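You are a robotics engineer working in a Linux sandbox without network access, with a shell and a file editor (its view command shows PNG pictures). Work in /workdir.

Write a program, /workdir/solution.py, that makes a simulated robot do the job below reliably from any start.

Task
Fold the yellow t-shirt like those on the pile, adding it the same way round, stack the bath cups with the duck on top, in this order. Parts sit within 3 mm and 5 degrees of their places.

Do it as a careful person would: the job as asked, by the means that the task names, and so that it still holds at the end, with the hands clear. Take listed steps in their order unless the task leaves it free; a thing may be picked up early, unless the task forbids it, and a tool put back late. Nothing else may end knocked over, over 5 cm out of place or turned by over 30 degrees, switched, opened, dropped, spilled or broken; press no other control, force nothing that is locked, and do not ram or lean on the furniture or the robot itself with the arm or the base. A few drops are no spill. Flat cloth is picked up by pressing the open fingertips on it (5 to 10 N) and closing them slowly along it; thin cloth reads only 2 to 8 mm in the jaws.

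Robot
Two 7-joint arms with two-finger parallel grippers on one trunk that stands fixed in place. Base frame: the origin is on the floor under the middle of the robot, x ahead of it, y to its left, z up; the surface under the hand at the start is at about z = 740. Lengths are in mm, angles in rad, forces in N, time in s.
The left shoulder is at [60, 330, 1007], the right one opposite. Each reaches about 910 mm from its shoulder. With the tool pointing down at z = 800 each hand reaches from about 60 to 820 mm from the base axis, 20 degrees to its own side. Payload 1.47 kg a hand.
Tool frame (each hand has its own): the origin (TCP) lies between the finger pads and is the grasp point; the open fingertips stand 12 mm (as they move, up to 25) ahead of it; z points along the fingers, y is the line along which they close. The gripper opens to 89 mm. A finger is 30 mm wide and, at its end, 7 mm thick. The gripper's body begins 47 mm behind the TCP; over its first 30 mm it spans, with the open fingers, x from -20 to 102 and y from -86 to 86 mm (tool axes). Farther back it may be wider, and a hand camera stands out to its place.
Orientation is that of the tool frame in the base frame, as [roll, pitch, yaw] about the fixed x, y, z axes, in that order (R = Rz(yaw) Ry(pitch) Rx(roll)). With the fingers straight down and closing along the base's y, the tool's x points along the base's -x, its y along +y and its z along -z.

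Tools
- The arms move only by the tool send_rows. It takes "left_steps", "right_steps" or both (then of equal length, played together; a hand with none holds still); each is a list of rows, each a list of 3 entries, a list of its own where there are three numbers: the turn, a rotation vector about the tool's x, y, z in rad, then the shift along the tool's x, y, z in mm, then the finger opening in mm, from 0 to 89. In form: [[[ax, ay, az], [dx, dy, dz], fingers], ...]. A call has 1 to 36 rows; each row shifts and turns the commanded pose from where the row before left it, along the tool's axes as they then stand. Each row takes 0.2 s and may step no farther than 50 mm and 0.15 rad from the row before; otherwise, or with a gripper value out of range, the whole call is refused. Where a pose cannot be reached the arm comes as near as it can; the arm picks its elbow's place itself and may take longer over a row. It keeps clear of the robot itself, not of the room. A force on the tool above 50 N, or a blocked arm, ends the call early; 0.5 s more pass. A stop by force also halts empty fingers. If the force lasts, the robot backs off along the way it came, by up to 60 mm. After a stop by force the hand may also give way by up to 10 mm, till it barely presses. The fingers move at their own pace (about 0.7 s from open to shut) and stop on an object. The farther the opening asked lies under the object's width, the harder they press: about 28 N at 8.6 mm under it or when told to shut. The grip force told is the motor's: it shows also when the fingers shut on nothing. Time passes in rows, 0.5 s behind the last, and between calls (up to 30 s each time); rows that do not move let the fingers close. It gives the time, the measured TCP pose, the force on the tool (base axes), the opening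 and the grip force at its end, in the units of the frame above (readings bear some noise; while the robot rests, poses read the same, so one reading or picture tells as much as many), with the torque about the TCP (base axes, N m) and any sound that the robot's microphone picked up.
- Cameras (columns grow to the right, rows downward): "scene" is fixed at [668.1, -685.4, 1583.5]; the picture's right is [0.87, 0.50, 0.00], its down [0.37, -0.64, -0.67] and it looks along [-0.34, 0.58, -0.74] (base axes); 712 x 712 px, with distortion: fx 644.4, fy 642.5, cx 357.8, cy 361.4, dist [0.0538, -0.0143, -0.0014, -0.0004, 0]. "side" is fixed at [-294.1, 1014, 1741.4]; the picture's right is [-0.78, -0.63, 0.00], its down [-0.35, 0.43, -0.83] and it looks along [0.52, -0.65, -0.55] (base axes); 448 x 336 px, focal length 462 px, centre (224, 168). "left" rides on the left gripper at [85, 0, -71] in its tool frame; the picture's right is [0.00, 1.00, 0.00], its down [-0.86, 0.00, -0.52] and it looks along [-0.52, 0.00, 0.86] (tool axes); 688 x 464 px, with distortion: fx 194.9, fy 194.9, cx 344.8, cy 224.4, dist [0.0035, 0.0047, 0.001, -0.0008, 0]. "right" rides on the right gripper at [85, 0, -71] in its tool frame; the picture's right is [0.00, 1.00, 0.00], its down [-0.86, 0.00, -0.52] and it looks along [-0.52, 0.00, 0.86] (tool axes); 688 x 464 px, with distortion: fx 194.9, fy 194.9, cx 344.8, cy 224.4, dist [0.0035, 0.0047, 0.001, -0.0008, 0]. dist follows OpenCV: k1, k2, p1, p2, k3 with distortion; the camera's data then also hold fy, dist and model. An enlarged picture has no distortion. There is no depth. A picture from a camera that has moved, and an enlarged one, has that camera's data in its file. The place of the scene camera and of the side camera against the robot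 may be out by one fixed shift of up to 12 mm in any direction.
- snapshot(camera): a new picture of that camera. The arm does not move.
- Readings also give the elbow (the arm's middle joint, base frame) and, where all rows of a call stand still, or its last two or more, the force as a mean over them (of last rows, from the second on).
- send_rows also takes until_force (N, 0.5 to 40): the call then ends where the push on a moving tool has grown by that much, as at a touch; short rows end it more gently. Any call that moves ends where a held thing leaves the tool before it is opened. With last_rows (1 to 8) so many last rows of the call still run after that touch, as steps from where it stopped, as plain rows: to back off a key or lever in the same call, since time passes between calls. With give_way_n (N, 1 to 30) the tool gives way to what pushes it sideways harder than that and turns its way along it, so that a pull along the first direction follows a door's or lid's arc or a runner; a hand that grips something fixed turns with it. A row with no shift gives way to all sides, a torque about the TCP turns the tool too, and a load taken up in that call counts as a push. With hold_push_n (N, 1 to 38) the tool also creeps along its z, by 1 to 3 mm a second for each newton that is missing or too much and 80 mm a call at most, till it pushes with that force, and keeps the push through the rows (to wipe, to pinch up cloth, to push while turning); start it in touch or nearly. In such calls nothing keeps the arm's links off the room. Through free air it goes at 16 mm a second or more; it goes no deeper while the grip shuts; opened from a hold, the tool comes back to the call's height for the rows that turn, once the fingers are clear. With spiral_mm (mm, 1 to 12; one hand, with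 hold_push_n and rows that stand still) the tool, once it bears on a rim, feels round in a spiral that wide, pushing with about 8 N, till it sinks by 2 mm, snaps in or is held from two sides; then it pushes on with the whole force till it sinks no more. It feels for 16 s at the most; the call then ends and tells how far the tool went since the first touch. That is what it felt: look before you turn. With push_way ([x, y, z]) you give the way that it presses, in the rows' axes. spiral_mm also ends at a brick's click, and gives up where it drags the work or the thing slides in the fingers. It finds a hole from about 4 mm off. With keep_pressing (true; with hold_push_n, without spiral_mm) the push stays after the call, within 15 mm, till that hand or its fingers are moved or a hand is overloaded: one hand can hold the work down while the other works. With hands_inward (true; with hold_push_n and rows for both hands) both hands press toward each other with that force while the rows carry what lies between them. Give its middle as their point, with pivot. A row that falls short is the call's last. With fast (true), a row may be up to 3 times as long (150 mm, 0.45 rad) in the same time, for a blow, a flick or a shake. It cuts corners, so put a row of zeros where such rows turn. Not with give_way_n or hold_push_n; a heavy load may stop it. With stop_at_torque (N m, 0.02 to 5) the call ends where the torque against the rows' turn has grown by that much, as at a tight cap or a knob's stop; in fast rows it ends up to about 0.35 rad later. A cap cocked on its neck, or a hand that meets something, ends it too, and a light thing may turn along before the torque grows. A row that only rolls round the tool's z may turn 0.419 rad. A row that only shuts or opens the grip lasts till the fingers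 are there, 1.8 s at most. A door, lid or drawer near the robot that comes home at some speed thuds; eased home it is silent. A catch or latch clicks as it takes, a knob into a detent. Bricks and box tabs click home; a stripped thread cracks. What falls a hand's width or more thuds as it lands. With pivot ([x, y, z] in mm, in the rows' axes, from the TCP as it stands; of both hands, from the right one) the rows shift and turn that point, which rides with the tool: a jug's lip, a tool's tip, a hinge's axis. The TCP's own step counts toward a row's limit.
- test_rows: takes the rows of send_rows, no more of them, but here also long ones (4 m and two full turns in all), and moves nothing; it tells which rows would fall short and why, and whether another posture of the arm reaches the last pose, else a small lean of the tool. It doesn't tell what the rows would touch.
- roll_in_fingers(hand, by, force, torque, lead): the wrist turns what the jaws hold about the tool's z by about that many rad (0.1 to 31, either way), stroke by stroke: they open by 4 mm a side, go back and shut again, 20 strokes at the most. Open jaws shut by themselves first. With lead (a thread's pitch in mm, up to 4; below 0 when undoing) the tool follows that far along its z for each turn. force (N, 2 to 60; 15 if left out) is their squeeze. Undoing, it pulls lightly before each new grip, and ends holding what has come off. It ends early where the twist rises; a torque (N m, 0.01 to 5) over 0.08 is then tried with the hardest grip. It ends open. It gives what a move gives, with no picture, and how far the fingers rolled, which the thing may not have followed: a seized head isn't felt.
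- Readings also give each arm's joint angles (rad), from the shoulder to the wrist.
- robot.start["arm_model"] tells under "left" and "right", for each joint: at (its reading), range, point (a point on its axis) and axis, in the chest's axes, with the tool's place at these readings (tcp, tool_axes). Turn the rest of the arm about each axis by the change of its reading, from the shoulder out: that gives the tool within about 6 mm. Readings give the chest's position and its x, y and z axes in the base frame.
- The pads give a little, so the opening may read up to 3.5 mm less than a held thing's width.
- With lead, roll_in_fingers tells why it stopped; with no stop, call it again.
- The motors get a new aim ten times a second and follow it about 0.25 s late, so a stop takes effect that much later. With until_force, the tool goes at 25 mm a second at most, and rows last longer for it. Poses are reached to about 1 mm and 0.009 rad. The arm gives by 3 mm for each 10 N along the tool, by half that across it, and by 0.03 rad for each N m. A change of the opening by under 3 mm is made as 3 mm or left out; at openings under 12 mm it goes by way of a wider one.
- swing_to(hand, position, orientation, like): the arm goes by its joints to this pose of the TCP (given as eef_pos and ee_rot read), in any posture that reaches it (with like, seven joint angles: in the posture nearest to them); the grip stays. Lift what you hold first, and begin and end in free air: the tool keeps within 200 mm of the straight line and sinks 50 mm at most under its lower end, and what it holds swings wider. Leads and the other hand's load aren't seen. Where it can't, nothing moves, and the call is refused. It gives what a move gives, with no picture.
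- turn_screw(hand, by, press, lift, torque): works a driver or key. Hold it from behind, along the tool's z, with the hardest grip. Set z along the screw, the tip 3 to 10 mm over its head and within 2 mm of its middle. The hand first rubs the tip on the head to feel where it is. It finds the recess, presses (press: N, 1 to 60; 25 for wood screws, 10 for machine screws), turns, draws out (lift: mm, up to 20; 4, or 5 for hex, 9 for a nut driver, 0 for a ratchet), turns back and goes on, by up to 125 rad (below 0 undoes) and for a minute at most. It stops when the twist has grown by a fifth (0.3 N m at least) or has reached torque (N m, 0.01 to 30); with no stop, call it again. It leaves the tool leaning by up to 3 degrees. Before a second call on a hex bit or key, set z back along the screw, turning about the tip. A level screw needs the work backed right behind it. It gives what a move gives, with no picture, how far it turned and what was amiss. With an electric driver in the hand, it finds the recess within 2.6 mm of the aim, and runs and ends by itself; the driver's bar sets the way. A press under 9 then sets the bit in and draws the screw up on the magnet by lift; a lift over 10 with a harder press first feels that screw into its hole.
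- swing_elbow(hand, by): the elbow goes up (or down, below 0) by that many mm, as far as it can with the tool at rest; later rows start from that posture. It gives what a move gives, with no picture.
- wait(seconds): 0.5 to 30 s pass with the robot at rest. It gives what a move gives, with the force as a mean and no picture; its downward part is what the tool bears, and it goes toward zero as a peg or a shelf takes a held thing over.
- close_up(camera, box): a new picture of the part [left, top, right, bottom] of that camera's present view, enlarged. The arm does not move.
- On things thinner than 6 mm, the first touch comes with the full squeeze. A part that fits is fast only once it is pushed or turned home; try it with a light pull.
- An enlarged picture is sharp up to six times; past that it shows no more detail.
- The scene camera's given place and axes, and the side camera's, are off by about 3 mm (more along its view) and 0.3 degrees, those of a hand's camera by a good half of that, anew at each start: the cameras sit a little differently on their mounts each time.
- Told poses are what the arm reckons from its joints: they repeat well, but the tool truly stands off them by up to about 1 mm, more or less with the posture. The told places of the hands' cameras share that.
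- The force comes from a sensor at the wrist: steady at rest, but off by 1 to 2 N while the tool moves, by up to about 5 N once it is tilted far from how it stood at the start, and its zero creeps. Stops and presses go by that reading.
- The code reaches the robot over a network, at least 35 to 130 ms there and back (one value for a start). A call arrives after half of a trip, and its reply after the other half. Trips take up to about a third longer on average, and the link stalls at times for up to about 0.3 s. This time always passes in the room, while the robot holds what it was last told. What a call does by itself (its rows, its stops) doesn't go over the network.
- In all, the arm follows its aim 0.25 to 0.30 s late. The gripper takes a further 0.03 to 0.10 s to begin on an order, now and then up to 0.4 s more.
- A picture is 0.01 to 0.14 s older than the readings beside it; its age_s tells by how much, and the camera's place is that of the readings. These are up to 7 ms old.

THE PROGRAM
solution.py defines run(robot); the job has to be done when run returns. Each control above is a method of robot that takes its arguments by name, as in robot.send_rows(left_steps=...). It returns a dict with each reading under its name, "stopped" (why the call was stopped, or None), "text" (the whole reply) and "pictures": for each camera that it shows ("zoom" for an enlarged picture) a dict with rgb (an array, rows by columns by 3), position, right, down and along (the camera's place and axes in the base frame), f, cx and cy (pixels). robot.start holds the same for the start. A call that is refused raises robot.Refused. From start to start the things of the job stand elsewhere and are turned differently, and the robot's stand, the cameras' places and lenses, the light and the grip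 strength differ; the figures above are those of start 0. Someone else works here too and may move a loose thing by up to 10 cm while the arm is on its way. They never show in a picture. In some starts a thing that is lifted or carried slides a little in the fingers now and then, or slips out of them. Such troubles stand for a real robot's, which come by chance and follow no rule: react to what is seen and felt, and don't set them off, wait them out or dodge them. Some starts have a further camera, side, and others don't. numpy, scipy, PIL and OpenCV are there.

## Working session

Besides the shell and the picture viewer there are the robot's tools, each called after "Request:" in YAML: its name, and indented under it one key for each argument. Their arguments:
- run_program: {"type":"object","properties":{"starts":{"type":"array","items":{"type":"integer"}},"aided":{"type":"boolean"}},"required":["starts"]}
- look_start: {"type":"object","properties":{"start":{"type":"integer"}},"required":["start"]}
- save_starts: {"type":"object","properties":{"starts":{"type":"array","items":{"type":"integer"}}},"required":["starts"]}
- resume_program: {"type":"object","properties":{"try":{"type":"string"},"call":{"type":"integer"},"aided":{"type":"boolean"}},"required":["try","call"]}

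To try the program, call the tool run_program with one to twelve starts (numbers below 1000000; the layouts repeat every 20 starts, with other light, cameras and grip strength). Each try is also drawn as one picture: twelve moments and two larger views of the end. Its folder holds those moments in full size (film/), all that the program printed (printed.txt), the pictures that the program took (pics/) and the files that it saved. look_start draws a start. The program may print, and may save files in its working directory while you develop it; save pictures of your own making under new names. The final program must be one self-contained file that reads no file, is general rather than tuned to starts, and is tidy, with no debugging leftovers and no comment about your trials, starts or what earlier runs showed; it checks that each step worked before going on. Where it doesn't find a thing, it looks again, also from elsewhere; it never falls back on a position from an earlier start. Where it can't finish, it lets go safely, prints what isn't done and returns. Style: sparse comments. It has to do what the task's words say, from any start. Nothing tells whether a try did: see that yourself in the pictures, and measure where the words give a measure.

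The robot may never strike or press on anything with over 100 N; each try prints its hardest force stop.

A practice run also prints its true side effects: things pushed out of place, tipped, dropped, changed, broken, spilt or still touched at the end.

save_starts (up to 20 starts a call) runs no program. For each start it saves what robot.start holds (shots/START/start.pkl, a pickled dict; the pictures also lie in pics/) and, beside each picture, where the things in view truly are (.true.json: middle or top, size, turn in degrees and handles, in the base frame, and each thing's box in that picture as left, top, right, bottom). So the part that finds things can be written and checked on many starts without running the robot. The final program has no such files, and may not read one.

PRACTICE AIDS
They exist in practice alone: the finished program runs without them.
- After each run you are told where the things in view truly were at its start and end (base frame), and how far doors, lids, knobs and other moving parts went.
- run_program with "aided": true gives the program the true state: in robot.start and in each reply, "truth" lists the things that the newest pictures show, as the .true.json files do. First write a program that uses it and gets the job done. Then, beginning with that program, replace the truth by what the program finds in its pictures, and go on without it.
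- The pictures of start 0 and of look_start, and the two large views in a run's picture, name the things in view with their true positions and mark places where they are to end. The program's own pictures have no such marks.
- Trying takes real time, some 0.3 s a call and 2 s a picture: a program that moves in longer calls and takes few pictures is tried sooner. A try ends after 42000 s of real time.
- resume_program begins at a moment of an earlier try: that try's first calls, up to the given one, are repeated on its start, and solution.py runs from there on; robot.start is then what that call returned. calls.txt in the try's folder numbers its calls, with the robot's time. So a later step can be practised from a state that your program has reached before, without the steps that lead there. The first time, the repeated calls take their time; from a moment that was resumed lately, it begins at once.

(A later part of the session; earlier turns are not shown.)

```bash
cd /workdir && cat src/see.py
```

```text
class Plan:
    """A picture spread on a level, with x along the columns and y along the rows."""

    def __init__(self, view, low, high, z, step):
        self.low, self.step = np.array(low, float), step
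        xs, ys = np.arange(low[0], high[0], step), np.arange(low[1], high[1], step)
        self.grid = np.stack(np.broadcast_arrays(xs[None], ys[:, None], z), -1)
        rgb = cv2.GaussianBlur(view.sample(self.grid).astype(np.float32), (0, 0), 0.6)
        self.r, self.g, self.b = np.moveaxis(rgb, -1, 0)

    def yellow(self):
        warm, blue = (self.g > 0.68 * self.r) & (self.g < 1.05 * self.r) & (self.g > 25), self.b / (self.g + 1e-3)
        sure = warm & (blue < 0.54)
        return warm & (blue < 1.32 * np.median(blue[sure])) if sure.any() else sure

    def pink(self):
        return (self.r * self.b > 1.03 * self.g ** 2) & (self.r > 1.2 * self.g) & (self.r < 1.8 * self.g)

    def blue(self):
        return (self.b > 1.15 * self.r) & (self.b > 40)

    def points(self, mask):
        return self.grid[mask][:, :2]

    def outline(self, mask):
        lines, _ = cv2.findContours(mask.astype(np.uint8), cv2.RETR_EXTERNAL, cv2.CHAIN_APPROX_NONE)
        return self.low + self.step * max(lines, key=len)[:, 0].astype(float)

    def patch(self, colour):
        core = largest(ndimage.binary_opening(colour, iterations=2))
        return ndimage.binary_dilation(core, iterations=4, mask=colour)

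    def hull(self, mask):
        filled = np.zeros(mask.shape, np.uint8)
        if mask.any():
            cv2.fillConvexPoly(filled, cv2.convexHull(cv2.findNonZero(mask.astype(np.uint8))), 1)
        return filled > 0


def largest(mask):
    labels, count = ndimage.label(mask)
    if not count:
        return mask
    return labels == 1 + np.argmax(np.bincount(labels.ravel())[1:])


class Frame:
    """Garment axes: u across, v from the collar to the hem."""

    def __init__(self, origin, v):
        self.origin, self.v = np.array(origin, float), unit(v)
        self.u = np.array([self.v[1], -self.v[0]])

    def __call__(self, u, v):
        return self.origin + np.multiply.outer(u, self.u) + np.multiply.outer(v, self.v)

    def local(self, points):
        return (np.asarray(points)[..., :2] - self.origin) @ np.array([self.u, self.v]).T


HALF = np.array([(0, 15), (39, 0), (50, 14), (106, 40), (204, 98), (161, 161), (126, 146), (120, 341)], float)
PATTERN = np.vstack([HALF, HALF[:0:-1] * (-1, 1)])
CORNERS = {"hem": (HALF[7], unit((1, 1))), "sleeve": (HALF[4], unit((1, -0.15)))}
CENTRE = 180.0
FOLDED = np.array([163.0, 178.0])
PILE_TOP = TABLE + 60


def beyond(polygon, normal, offset):
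    """The part of a polygon that lies past a line."""
    d = polygon @ normal - offset
    out = []
    for i in range(len(d)):
        if (d[i - 1] > 0) != (d[i] > 0):
            out.append(polygon[i] + (polygon[i - 1] - polygon[i]) * d[i] / (d[i] - d[i - 1]))
        if d[i] > 0:
            out.append(polygon[i])
    return np.array(out).reshape(-1, 2)


def mirrored(points, normal, offset):
    return points - 2 * np.multiply.outer(points @ normal - offset, normal)


class Lie:
    """The pattern placed on the table and folded once: centre, turn, and the fold's bearing and distance."""

    def __init__(self, p):
        self.p = np.array(p, float)
        self.frame = Frame(self.p[:2] - CENTRE * heading(p[2]), heading(p[2]))
        self.normal = heading(p[3])
        self.offset = self.p[:2] @ self.normal + p[4]
        self.flat = p[4] > 500

    def parts(self):
        whole = self.frame(*PATTERN.T)
        flap = mirrored(beyond(whole, self.normal, self.offset), self.normal, self.offset)
        return beyond(whole, -self.normal, -self.offset), flap


class Cloth:
    """The yellow shirt as seen from above."""

    def __init__(self, view, z=TABLE + 6, region=((270, -742), (800, -90))):
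        plan = self.plan = Plan(view, *region, z, 2.0)
        cloth, blue, blueness = plan.patch(plan.yellow()), plan.blue(), plan.b * plan.g / (plan.r + 1) ** 2
        mat = np.median(blueness[blue]) if blue.any() else 1.7
        self.motif = ndimage.binary_opening(blue & (blueness > 1.25 * mat)) & plan.hull(cloth)
        self.mask = ndimage.binary_fill_holes(largest(cloth | ndimage.binary_dilation(self.motif, iterations=2)))
        self.motif &= self.mask
        self.area = self.mask.sum() * 4.0
        if self.area < 4000:
            raise Trouble("the yellow shirt is not in view")
        self.edge = self.plan.outline(self.mask)
        self.middle = self.plan.points(self.mask).mean(0)
        self.shows_print = self.motif.sum() * 4.0 > 300

    def fullness(self, points, radius=30):
        """How much of a disc round each point is cloth."""
        k = int(radius / self.plan.step)
        disc = cv2.getStructuringElement(cv2.MORPH_ELLIPSE, (2 * k + 1,) * 2).astype(np.float32)
        share = cv2.filter2D(self.mask.astype(np.float32), -1, disc / disc.sum(), borderType=cv2.BORDER_CONSTANT)
        at_px = np.rint((np.atleast_2d(points) - self.plan.low) / self.plan.step).astype(int)
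        return share[at_px[:, 1], at_px[:, 0]]

    def inward(self, point, radius=35):
        inside = self.plan.points(self.mask)
        return unit(inside[np.linalg.norm(inside - point, axis=1) < radius].mean(0) - point)

    def extreme(self, way, near=None, radius=40):
        edge = self.edge if near is None else self.edge[np.linalg.norm(self.edge - near, axis=1) < radius]
        if not len(edge):
            return None
        reach = edge @ way
        rim = edge[reach > reach.max() - 2.5]
        return rim[np.argmin(np.linalg.norm(rim - np.median(rim, 0), axis=1))]

    def match(self, lie):
        drawn = np.zeros(self.mask.shape, np.uint8)
        for part in lie.parts():
            if len(part) > 2:
                cv2.fillPoly(drawn, [np.rint((part - self.plan.low) / self.plan.step * 8).astype(np.int32)], 1, shift=3)
        common = np.count_nonzero(drawn & self.mask)
        return common / (np.count_nonzero(drawn) + self.area / 4 - common)

    def polish(self, p, free):
        p, best = np.array(p, float), self.match(Lie(p))
        moves = np.diag([1, 1, 0.006, 0.006, 1])[:free]
        if free == 5:
            moves = np.vstack([moves, [*heading(p[3]), 0, 0, -1]])
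        for size in (12, 6, 3, 1.5):
            for _ in range(8):
                before = best
                for move in np.vstack([moves, -moves]) * size:
                    score = self.match(Lie(p + move))
                    if score > best:
                        p, best = p + move, score
                if best == before:
                    break
        return best, Lie(p)

    def flat_fit(self):
        tries = [[*self.middle, a, 0, 999] for a in np.arange(0, 2 * math.pi, 0.15)]
        return self.polish(max(tries, key=lambda p: self.match(Lie(p))), 3)

    def folded_fit(self):
        """Tries each long straight edge as the fold."""
        hull = cv2.approxPolyDP(cv2.convexHull(self.edge.astype(np.float32)), 6, True)[:, 0].astype(float)
        sides = sorted(zip(hull, np.roll(hull, 1, 0)), key=lambda s: -np.linalg.norm(s[0] - s[1]))[:5]
        step, half = 8.0, 30
        inside, tries = self.plan.points(self.mask), []
        for a, b in sides:
            normal = unit([b[1] - a[1], a[0] - b[0]])
            normal *= np.sign(normal @ (a - self.middle))
            both = np.vstack([inside, mirrored(inside, normal, a @ normal)])
            low = both.min(0) - 15 * step
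            cells = np.rint((both - low) / step).astype(int)
            field = np.zeros(np.maximum(cells.max(0)[::-1] + 16, 2 * half + 2), np.float32)
            field[cells[:, 1], cells[:, 0]] = 1
            for angle in np.arange(0, 2 * math.pi, 0.1):
                stamp = np.zeros((2 * half + 1,) * 2, np.float32)
                shape = Lie([0, 0, angle, 0, 999]).frame(*PATTERN.T)
                cv2.fillPoly(stamp, [np.rint((shape / step + half) * 8).astype(np.int32)], 1, shift=3)
                centre = low + step * (np.array(cv2.minMaxLoc(cv2.matchTemplate(field, stamp, cv2.TM_CCORR))[3]) + half)
                if (a - centre) @ normal < 0:
                    centre, angle = mirrored(centre, normal, a @ normal), bearing(mirrored(heading(angle), normal, 0))
                tries.append([*centre, angle, bearing(normal), (a - centre) @ normal])
        chosen = []
        for p in sorted(tries, key=lambda p: -self.match(Lie(p))):
            if len(chosen) < 6 and all(abs(wrap(p[2] - q[2])) + abs(wrap(p[3] - q[3])) > 0.35 for q in chosen):
                chosen.append(p)
        return max((self.polish(p, 5) for p in chosen), key=lambda fit: fit[0])

    def fit(self):
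        """How well and how the pattern lies; None for a shirt that is bunched up."""
        if self.area < 52000:
            return 0, None
        flat, folded = self.flat_fit(), self.folded_fit()
        if self.area > 70000 and flat[0] > 0.8:
            return flat
        return folded if folded[0] > 0.87 else (0, None)

    def corner(self, lie, name, side):
        """Where to pinch that corner and how far it is from the pattern's; None if it does not lie free."""
        uv, way = (a * (side, 1) for a in CORNERS[name])
        guess, axes = lie.frame(*uv), np.array([lie.frame.u, lie.frame.v])
        past = guess @ lie.normal - lie.offset
        if past > 30:
            guess, axes = mirrored(guess, lie.normal, lie.offset), mirrored(axes, lie.normal, 0)
        other = lie.parts()[0 if past > 0 else 1].astype(np.float32)
        if abs(past) > 35 and len(other) > 2 and cv2.pointPolygonTest(other, tuple(guess - 12 * way @ axes), False) > 0:
            return None
        found = self.extreme(way @ axes, guess, 70 if lie.flat else 45)
        if found is None or self.fullness(found)[0] > (0.5 if lie.flat else 0.43):
            return None
        return found - 15 * way @ axes, np.linalg.norm(found - guess)


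class Box:
    """The tightest rectangle round an outline, with its v axis near a given bearing."""

    def __init__(self, edge, rough, trim):
        def spans(a):
            return np.percentile(Frame((0, 0), heading(a)).local(edge), (trim, 100 - trim), axis=0)

        self.angle = min(rough + np.arange(-0.5, 0.5, 0.01), key=lambda a: np.ptp(spans(a), axis=0).prod())
        self.middle = Frame((0, 0), heading(self.angle))(*spans(self.angle).mean(0))
        self.size = np.ptp(spans(self.angle), axis=0)
        self.frame = Frame(self.middle, heading(self.angle))


class Pile(Box):
    """The top shirt of the pile, with v from its collar to its fold."""

    def __init__(self, view):
        plan = Plan(view, (290, -420), (860, 160), PILE_TOP, 1.5)
        mask = plan.hull(plan.patch(plan.pink()))
        motif = largest(plan.blue() & ndimage.binary_erosion(mask, iterations=3))
        if not 0.7 < mask.sum() * 2.25 / FOLDED.prod() < 1.1 or motif.sum() < 100:
            raise Trouble("the pile is not in view")
        super().__init__(plan.outline(mask), bearing(plan.points(motif).mean(0) - plan.points(mask).mean(0)), 3)

    def gap(self, points):
        """How far points lie outside the pile."""
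        return np.linalg.norm(np.maximum(abs(self.frame.local(points)) - FOLDED / 2 - 6, 0), axis=-1)

    def solid(self):
        """Points round the pile as it is with one more shirt on it."""
        rim = np.array([(u, v) for u in np.linspace(-1, 1, 9) for v in np.linspace(-1, 1, 9) if max(abs(u), abs(v)) == 1])
        return np.vstack([np.c_[self.frame(*(rim * (FOLDED / 2 + wider)).T), np.full(len(rim), z)]
                          for wider, z in ((12, TABLE + 10), (12, TABLE + 45), (10, PILE_TOP + 15), (0, PILE_TOP + 35))])
```

```bash
cd /workdir && grep -n "def lay_out" -A42 src/shirt_old.py | head -90; ls runs | tail -30; cat runs/025_start11/log.txt | cut -c1-220 | head -80
```

```text
023_start9
024_start0
024_start1
024_start10
024_start13
024_start15
024_start16
024_start17
024_start19
024_start2
024_start3
024_start5
024_start9
025_start0
025_start10
025_start11
025_start13
025_start17
025_start3
025_start5
025_start7
026_start13
027_start0
027_start10
027_start12
027_start13
027_start17
027_start3
027_start5
027_start7
   shirt [[467, -362, 742], [420, -375, 742], [335, -342, 744], [445, -494, 741]] neck [334.0, -435.0, 750.0] open 0.24 top 849.0
  # spread 0 None 24164 False []
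[156|31.9] pinch L[361 -59 950] y2.23 l0.00 o39.4 f[ 0.  -0.2 -0.1] R[ 449 -481  742] y3.23 l0.00 o4.1 f[-0.4  0.5  2.2]
  # far end [443, -335] 365
[409|57.5] pinch L[359 -60 949] y2.12 l0.01 o39.4 f[ 0.  -0.3 -0.2] R[ 443 -335  743] y3.29 l0.00 o3.7 f[ 0.7 -0.8  2.6]
  # far end [501, -330] 365
[593|73.2] pinch L[ 506 -338  747] y2.16 l0.37 o4.1 f[0.2 0.3 2.5] R[ 493 -681  762] y1.57 l0.00 o3.7 f[-0.4  0.3  0. ]
  # stretched 373
[760|85.2] lay_out L[ 564 -305  754] y2.34 l0.40 o25.8 f[0.5 0.8 0. ] R[ 619 -675  754] y1.75 l0.00 o25.5 f[-0.4  0.   0.1]
   shirt [[351, -394, 748], [394, -634, 751], [607, -674, 757], [577, -285, 755]] neck [534.0, -479.0, 746.0] open 0.74 top 764.0
  # spread 0.93 [533, -493, 3.32, 0.1, 81] 69760 False [[[364, -403], [566, -289], 243]]
[779|92.8] NOT ARRIVED L[ 372 -381  861] y2.72 l0.52 o31.3 f[ 0.   1.4 -0.2] R[ 565 -288  855] y3.65 l0.00 o30.3 f[-0.3 -0.1 -0.1]
      ['left hand out of reach, approached as far as the arm can: row 9 (row 9: the arm would meet the other arm; short by 26.0 mm and 0.052 rad)', "left joints allow a turn about the tool's z of: [4.363, -0.524]", "righ
[779|92.8] pinch L[ 372 -381  861] y2.72 l0.52 o31.3 f[ 0.   1.4 -0.2] R[ 565 -288  855] y3.65 l0.00 o30.3 f[-0.3 -0.1 -0.1]
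  # trouble a hand does not get to the cloth
   shirt [[351, -394, 748], [394, -634, 751], [607, -674, 757], [577, -285, 755]] neck [534.0, -479.0, 746.0] open 0.74 top 764.0
  # spread 0.93 [533, -487, 3.32, 0.09, 78] 69768 False [[[364, -401], [566, -289], 243]]
[785|99.1] NOT ARRIVED L[ 371 -389  858] y2.74 l0.51 o30.3 f[ 0.   1.1 -0.3] R[ 567 -289  854] y3.64 l0.00 o30.3 f[-0.3 -0.1 -0.1]
      ['left hand out of reach, approached as far as the arm can: row 9 (row 9: the arm would meet the other arm; short by 15.0 mm and 0.035 rad)', "left joints allow a turn about the tool's z of: [4.189, 0.0]", "right j
[785|99.1] pinch L[ 371 -389  858] y2.74 l0.51 o30.3 f[ 0.   1.1 -0.3] R[ 567 -289  854] y3.64 l0.00 o30.3 f[-0.3 -0.1 -0.1]
  # trouble a hand does not get to the cloth
   shirt [[351, -394, 748], [394, -634, 751], [607, -674, 757], [577, -285, 755]] neck [534.0, -479.0, 746.0] open 0.74 top 764.0
  # spread 0.93 [533, -487, 3.32, 0.09, 78] 69744 False [[[566, -289], [613, -668], None]]
[858|111.7] pinch L[ 569 -297  746] y1.89 l0.42 o4.1 f[1.  0.8 0.3] R[ 614 -668  742] y1.69 l0.01 o6.1 f[0.  0.1 2.3]
  # stretched 394
[1070|126.2] lay_out L[ 564 -305  756] y1.92 l0.40 o25.5 f[0.6 1.1 0.2] R[ 623 -698  757] y1.72 l0.01 o25.5 f[-0.2 -0.1  0.1]
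   shirt [[352, -411, 747], [410, -652, 752], [620, -680, 750], [571, -291, 755]] neck [541.0, -488.0, 746.0] open 0.74 top 763.0
  # spread 0.93 [540, -496, -2.89, 0.15, 80] 69020 False [[[563, -295], [628, -670], None]]
[1142|139.7] pinch L[ 567 -304  746] y1.94 l0.43 o3.7 f[0.8 0.9 0.1] R[ 628 -670  743] y1.74 l0.00 o5.1 f[-0.4  0.   0.6]
  # stretched 396
[1349|155.1] lay_out L[ 564 -305  756] y1.93 l0.40 o25.5 f[0.6 1.  0.1] R[ 624 -697  758] y1.72 l0.00 o25.8 f[-0.4  0.   0.1]
   shirt [[363, -410, 748], [399, -655, 752], [616, -706, 748], [583, -307, 756]] neck [543.0, -508.0, 746.0] open 0.74 top 762.0
  # spread 0.92 [542, -510, 3.27, 0.09, 77] 68740 False [[[376, -419], [582, -311], 243]]
[1400|168.2] pinch L[ 383 -425  750] y2.57 l0.58 o2.7 f[0.3 1.7 0. ] R[ 583 -311  744] y3.62 l0.00 o3.1 f[-0.1 -0.7  2.4]
[1516|181.1] lay_out L[ 579 -296  752] y1.81 l0.41 o25.5 f[0.3 1.  0.1] R[ 716 -498  749] y2.13 l0.01 o25.8 f[-0.4  0.   0.1]
   shirt [[581, -264, 752], [361, -332, 751], [337, -575, 747], [724, -502, 753]] neck [552.0, -608.0, 742.0] open 0.93 top 766.0
  # spread 0.93 [510, -448, 1.81, 0.0, 999] 88584 True [[[371, -340], [344, -562], 243]]
[1614|198.3] pinch L[ 370 -342  745] y1.65 l0.12 o2.7 f[0.4 0.  0.4] R[ 344 -562  742] y1.45 l0.00 o3.7 f[0.6 0.3 2.5]
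[1702|208.0] lay_out L[ 580 -296  751] y2.37 l0.41 o25.8 f[0.4 1.1 0. ] R[ 718 -497  750] y2.17 l0.00 o25.5 f[-0.3  0.1  0.1]
   shirt [[356, -318, 743], [595, -272, 746], [742, -501, 747], [340, -589, 748]] neck [558.0, -617.0, 742.0] open 1.0 top 755.0
  # flat? 0.94 [2.75, 8.38, 6.48, 9.41] 94816
   shirt [[356, -318, 743], [595, -272, 746], [742, -501, 747], [340, -589, 748]] neck [558.0, -617.0, 742.0] open 1.0 top 755.0
  # side 1 0.94 [521, -453, 1.78, 0.0, 999] [[[596, -281], 2.75], [[729, -491], 6.48]]
[1772|223.3] pinch L[ 597 -290  750] y1.78 l0.54 o2.4 f[1.2 0.5 2.5] R[ 729 -491  743] y1.78 l0.00 o2.7 f[-0.6  0.   2.6]
   shirt [[366, -317, 742], [488, -298, 754], [464, -554, 750], [354, -589, 748]] neck [572.0, -615.0, 742.0] open 0.72 top 758.0
  # side -1 0.9 [512, -449, 1.84, 0.21, 81] [[[385, -325], 19], [[360, -576], 9.5]]
[1938|246.2] pinch L[ 386 -328  744] y1.84 l0.09 o4.4 f[ 0.3 -0.1  2. ] R[ 360 -576  743] y1.83 l0.01 o2.0 f[0.  0.2 0.9]
   shirt [[428, -303, 757], [491, -300, 756], [494, -544, 760], [581, -529, 757]] neck [565.0, -619.0, 742.0] open 0.51 top 767.0
  # box [522, -455] 105 [146, 349] 0.93 False
[2072|268.7] pinch L[ 421 -313  748] y3.40 l0.42 o2.0 f[-0.8  0.8  1.4] R[ 540 -282  745] y3.39 l0.20 o2.4 f[-0.5 -1.2  3.7]
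  # dragged 230 242 16
   shirt [[459, -400, 747], [537, -378, 744], [445, -309, 756], [535, -288, 755]] neck [525.0, -378.0, 742.0] open 0.26 top 785.0
  # box [495, -304] 103 [153, 168] 0.95 False
[2264|302.4] pinch L[ 419 -251  749] y3.37 l0.43 o4.8 f[-0.6  0.7  2.3] R[ 539 -224  749] y3.36 l0.20 o6.8 f[-0.9 -2.   7.3]
  # on pile [2.95, -1.32] -5.16 [171, 194] [[-6.5, -8.38], [7.69, 4.65]] 0.86 True
  # on pile [4.62, -2.67] -4.58 [170, 198] [[-4.27, -12], [8.37, 6.44]] 0.87 True
  # survey {'red cup': [499, 128], 'orange cup': [362, 207], 'green cup': [743, 54], 'teal cup': [663, 99], 'blue cup': [354, 56], 'purple cup': [686, 218], 'duck': [483, 220]}
  # grasp [15, 15, [362, 207, 748, 2.76, -0.0, 0.0, 74]]
  # measure orange cup False ['364.9', '206.6', '741.6'] 0.0 2.18
  # measure red cup False ['500.2', '129.2', '741.7'] 0.0 2.61
  # measure orange cup True ['461.0', '178.0', '794.7'] 0.0 2.19
  # seat [-0.09, -0.06, -0.01] True
  # measure orange cup False ['500.5', '128.5', '771.7'] 0.0 2.29
  # off [0.25, -0.74, 0.04]
  # survey {'orange cup': [500, 131], 'green cup': [743, 54], 'teal cup': [663, 99], 'blue cup': [354, 56], 'purple cup': [686, 218], 'duck': [483, 220]}
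  # grasp [13, 14, [743, 54, 748, 3.01, 0.15, -0.02, 68]]
  # measure green cup False ['741.2', '57.5', '741.6'] 0.0 2.14
  # measure orange cup False ['500.1', '129.0', '772.1'] 0.0 2.8
  # measure green cup True ['461.6', '179.4', '824.6'] 0.0 2.39
  # seat [0.53, 0.82, -0.73] True
  # measure green cup False ['500.5', '129.7', '801.9'] 0.0 2.5
  # off [0.34, 0.69, -0.12]
  # survey {'green cup': [499, 128], 'teal cup': [663, 99], 'blue cup': [354, 56], 'purple cup': [686, 218], 'duck': [483, 220]}
  # grasp [15, 15, [663, 99, 748, 2.53, -0.0, 0.0, 62]]
  # measure teal cup False ['662.3', '100.8', '742.0'] 0.0 2.45
  # measure green cup False ['500.1', '129.6', '802.1'] 0.0 2.65
  # measure teal cup True ['460.8', '180.3', '855.9'] 0.0 2.45
  # seat [0.58, -0.42, 0.22] True
  # measure teal cup False ['500.4', '129.2', '832.0'] 0.0 2.5
  # off [0.31, -0.4, -0.13]
```

```bash
cd /workdir && cat orth.py; cat tools.py | head -60; sed -n 100,150p runs/025_start11/calls.txt | cut -c1-120
```

```text
import sys; sys.path.insert(0,'/workdir')
from tools import *
def shirt_views(run):
    out=[]
    for p in pics(glob.glob(f'/workdir/runs/{run}')[0],'*zoom'):
        j=json.load(open(p[:-4]+'.json'))
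        if j['position'][1]<-150 and j['along'][0]<-0.4 and abs(j['along'][1])<0.1: out.append(('mat',p))
        elif j['position'][2]>1120 and j['along'][0]<-0.4 and abs(j['along'][1])<0.1 and j['position'][1]<0: out.append(('pile',p))
    return out
def tile(kind,p,s=1.3):
    j=json.load(open(p[:-4]+'.json')); v=load(p)
    if kind=='pile' or (j['position'][1]>-150):
        x,y=j['position'][0]-25,j['position'][1]
        return ortho(v,x-150,x+150,y-190,y+190,810,s*0.6)
    return ortho(v,280,770,-760,-140,745,s)
def lab(p): return p.split('/')[-3].replace('start','')+' '+os.path.basename(p)[:3]
if __name__=='__main__':
    ims=[];labs=[]
    for a in sys.argv[3:]:
        run,_,sl=a.partition(':')
        vs=shirt_views(run)
        if sl: vs=eval('vs['+sl+']')
        ims+=[tile(*x) for x in vs]; labs+=[lab(p) for k,p in vs]
    sheet(ims,cols=int(sys.argv[1]),w=int(sys.argv[2]),labels=labs)
import sys,json,glob,os,pickle
exec(open('/workdir/src/base.py').read())
np.set_printoptions(precision=1, suppress=True, linewidth=200)
def load(png):
    d=json.load(open(png[:-4]+'.json')); d['rgb']=cv2.imread(png)[...,::-1].copy(); return View(d)
def ortho(v,x0,x1,y0,y1,z=740,s=1.0,grid=True):
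    # picture: up = +x, left = +y
    xs=np.arange(x1,x0,-s); ys=np.arange(y1,y0,-s)
    P=np.stack(np.broadcast_arrays(xs[:,None],ys[None],z),-1)
    im=v.sample(P).copy()
    if grid:
        for x in range(int(np.ceil(x0/100))*100,int(x1),100):
            for y in range(int(np.ceil(y0/100))*100,int(y1),100):
                c=(int((y1-y)/s),int((x1-x)/s)); cv2.drawMarker(im,c,(255,255,255),cv2.MARKER_CROSS,7,1)
        for x in range(int(np.ceil(x0/100))*100,int(x1),100): cv2.putText(im,str(x),(0,int((x1-x)/s)),0,0.4,(255,0,0))
        for y in range(int(np.ceil(y0/100))*100,int(y1),100): cv2.putText(im,str(y),(int((y1-y)/s)-12,10),0,0.4,(255,0,0))
    return im
def sheet(ims,out='v/a.jpg',cols=3,w=520,labels=None):
    ims=[cv2.resize(i,(w,int(i.shape[0]*w/i.shape[1])),interpolation=cv2.INTER_AREA) for i in ims]
    if labels:
        for i,l in zip(ims,labels): cv2.putText(i,str(l),(3,14),0,0.5,(255,255,255),3);cv2.putText(i,str(l),(3,14),0,0.5,(0,0,0),1)
    rows=[]
    for k in range(0,len(ims),cols):
        r=ims[k:k+cols]; h=max(i.shape[0] for i in r)
        r=[np.pad(i,((0,h-i.shape[0]),(0,0),(0,0))) for i in r]
        r+= [np.zeros_like(r[0])]*(cols-len(r)); rows.append(np.hstack(r))
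    cv2.imwrite('/workdir/'+out,np.vstack(rows)[...,::-1],[cv2.IMWRITE_JPEG_QUALITY,88])
def last(k=-1): return sorted(glob.glob('/workdir/runs/*'))[k]
def pics(run=None,pat='*'): return [p for p in sorted(glob.glob((run or last())+f'/pics/{pat}.png')) if not os.path.basename(p).startswith('000')]
if __name__=='__main__':
    # tools.py run pattern cols width
    a=sys.argv[1:]+[None]*4
    run=last() if a[0] in (None,'-') else glob.glob(f'/workdir/runs/{a[0]}*')[0]
    ps=pics(run,a[1] or '*')
    sheet([load(p).rgb for p in ps],cols=int(a[2] or 4),w=int(a[3] or 400),labels=[os.path.basename(p)[:-4] for p in ps])
def newest():
    n=os.path.basename(last()).split('_')[0]
    return sorted(glob.glob(f'/workdir/runs/{n}_*'))
def show(pat='*',cols=4,w=480,runs=None,sl=slice(None)):
    ps=sum([pics(r,pat)[sl] for r in (runs or newest())],[])
    sheet([fit(load(p).rgb) for p in ps],cols=cols,w=w,labels=[p.split('/')[-3][4:]+' '+os.path.basename(p)[:-4] for p in ps])
def fit(im):
    h,w=im.shape[:2]
    return im if h<w*0.8 else np.pad(im,((0,0),(int(w*0.24),)*2,(0,0)))
def tail(n,cols=3,w=560,crop=(40,400,60,600),run=None):
    ps=pics(run)[-n:]
    ims=[load(p).rgb for p in ps]
    ims=[i[crop[0]:crop[1],crop[2]:crop[3]] if 'scene' in p else i for i,p in zip(ims,ps)]
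    sheet(ims,cols=cols,w=w,labels=[os.path.basename(p)[:-4] for p in ps])
100 257.2 s send_rows
101 257.2 s close_up
102 259.5 s send_rows
103 259.6 s close_up
104 263.5 s send_rows
105 265.4 s send_rows
106 267.5 s send_rows
107 268.7 s send_rows
108 271.7 s send_rows
109 271.7 s snapshot
110 274.6 s send_rows
111 275.6 s send_rows
112 276.7 s send_rows
113 280.3 s send_rows
114 281.1 s send_rows
115 283.9 s send_rows
116 286.1 s send_rows
117 286.2 s close_up
118 288.4 s send_rows
119 291.4 s send_rows
120 291.5 s close_up
121 293.3 s send_rows
122 293.4 s close_up
123 297.2 s send_rows
124 299.2 s send_rows
125 301.2 s send_rows
126 302.4 s send_rows
127 307.4 s send_rows
128 309.9 s send_rows
129 311.1 s send_rows
130 313.1 s send_rows
131 313.9 s send_rows
132 316.3 s send_rows
133 318.6 s send_rows
134 318.7 s close_up
135 321.3 s send_rows
136 323.7 s send_rows
137 324.7 s send_rows
138 326.1 s send_rows
139 328.4 s send_rows
140 329.4 s send_rows
141 330.6 s send_rows
142 332.9 s send_rows
143 333.9 s send_rows
144 335.1 s send_rows
145 337.4 s send_rows
146 338.4 s send_rows
147 339.8 s send_rows
148 342.1 s send_rows
149 343.1 s send_rows
150 344.5 s send_rows
```

```bash
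cd /workdir && grep -n "def " src/shirt_old.py; sed -n '/def side_lay/,/^    def /p;/def lay/,/^    def /p' src/shirt_old.py | head -70; sed -n 60,100p runs/025_start11/calls.txt | tr '\n' ';'; python3 orth.py 4 380 025_start11:5:
```

```text
11:    def __init__(self, arms):
16:    def withdraw(self):
22:    def survey(self, z=TABLE + 6):
26:    def inspect(self, xy, half, z):
31:    def find_pile(self):
43:    def free_y(self, x0, x1, margin):
50:    def left_reaches(self, xy):
53:    def aim(self, hand, xy, across, gap=30):
63:    def pinch(self, aims, force=4.5):
77:    def check_hold(self, *hands):
81:    def carry(self, *legs, **options):
88:    def let_go(self):
100:    def drape(self, xy, across):
108:    def far_end(self):
118:    def lay(self, start, end, heights, w):
129:    def raise_both(self, y, w, z):
137:    def stretch_and_lay(self):
147:    def side_lay(self, hem, sleeve):
157:    def funnel(self, xy, across):
171:    def loose_end(self, cloth):
180:    def spread(self):
209:    def is_flat(self, cloth, score, lie, hems, sleeves, tries):
    def lay(self, start, end, heights, w):
        """Draws the hanging shirt over the table's edge and down on the mat."""
        legs = []
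        for t, zl, zr in heights:
            left, right = ((1 - t) * np.array(a) + t * np.array(b) for a, b in zip(start, end))
            along = unit(right - left)
            legs.append({"left": to(at(left, zl), np.clip(bearing(-along), *(comfortable("left", left) + np.array([-0.3, 0.3]))), (0, 0)),
                         "right": to(at(left + along * math.sqrt(w * w - (zr - zl) ** 2), zr), lean=(0, 0))})
        self.carry(*legs)
        self.arms.grip(26, *HANDS)

    def raise_both(self, y, w, z):
    def side_lay(self, hem, sleeve):
        """Hangs the shirt from one side's hem corner and sleeve, so that it comes down flat."""
        self.pinch({"left": self.aim("left", *hem), "right": self.aim("right", *sleeve)})
        corner, v = np.array([560, self.free_y(470, 560, 58)]), heading(math.radians(107))
        F = Frame(corner - Frame((0, 0), v)(*HALF[7]), v)
        y, w = corner[1] - 100, 243
        self.raise_both(y + 30, w - 8, 1150)
        self.lay([(285, y), (285, y - w)], [F(111, 332), F(191, 100)],
                 [(0, 1110, 1150), (0, 1065, 1105), (0.43, 885, 925), (0.86, 775, 792), (1, 751, 750)], w)

    def funnel(self, xy, across):
60 159.1 s send_rows;61 159.1 s close_up;62 162.5 s send_rows;63 164.3 s send_rows;64 166.3 s send_rows;65 168.2 s send_rows;66 173.0 s send_rows;67 179.1 s send_rows;68 181.1 s send_rows;69 184.4 s send_rows;70 184.5 s close_up;71 188.5 s send_rows;72 190.6 s send_rows;73 192.7 s send_rows;74 198.3 s send_rows;75 201.5 s send_rows;76 206.8 s send_rows;77 208.0 s send_rows;78 211.3 s send_rows;79 211.4 s close_up;80 212.8 s send_rows;81 212.8 s close_up;82 216.7 s send_rows;83 218.6 s send_rows;84 220.7 s send_rows;85 223.3 s send_rows;86 226.9 s send_rows;87 227.9 s send_rows;88 228.9 s send_rows;89 230.0 s send_rows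;90 233.1 s send_rows;91 233.2 s close_up;92 236.4 s send_rows;93 238.6 s send_rows;94 240.6 s send_rows;95 246.2 s send_rows;96 249.4 s send_rows;97 251.2 s send_rows;98 252.2 s send_rows;99 254.0 s send_rows;100 257.2 s send_rows;
```

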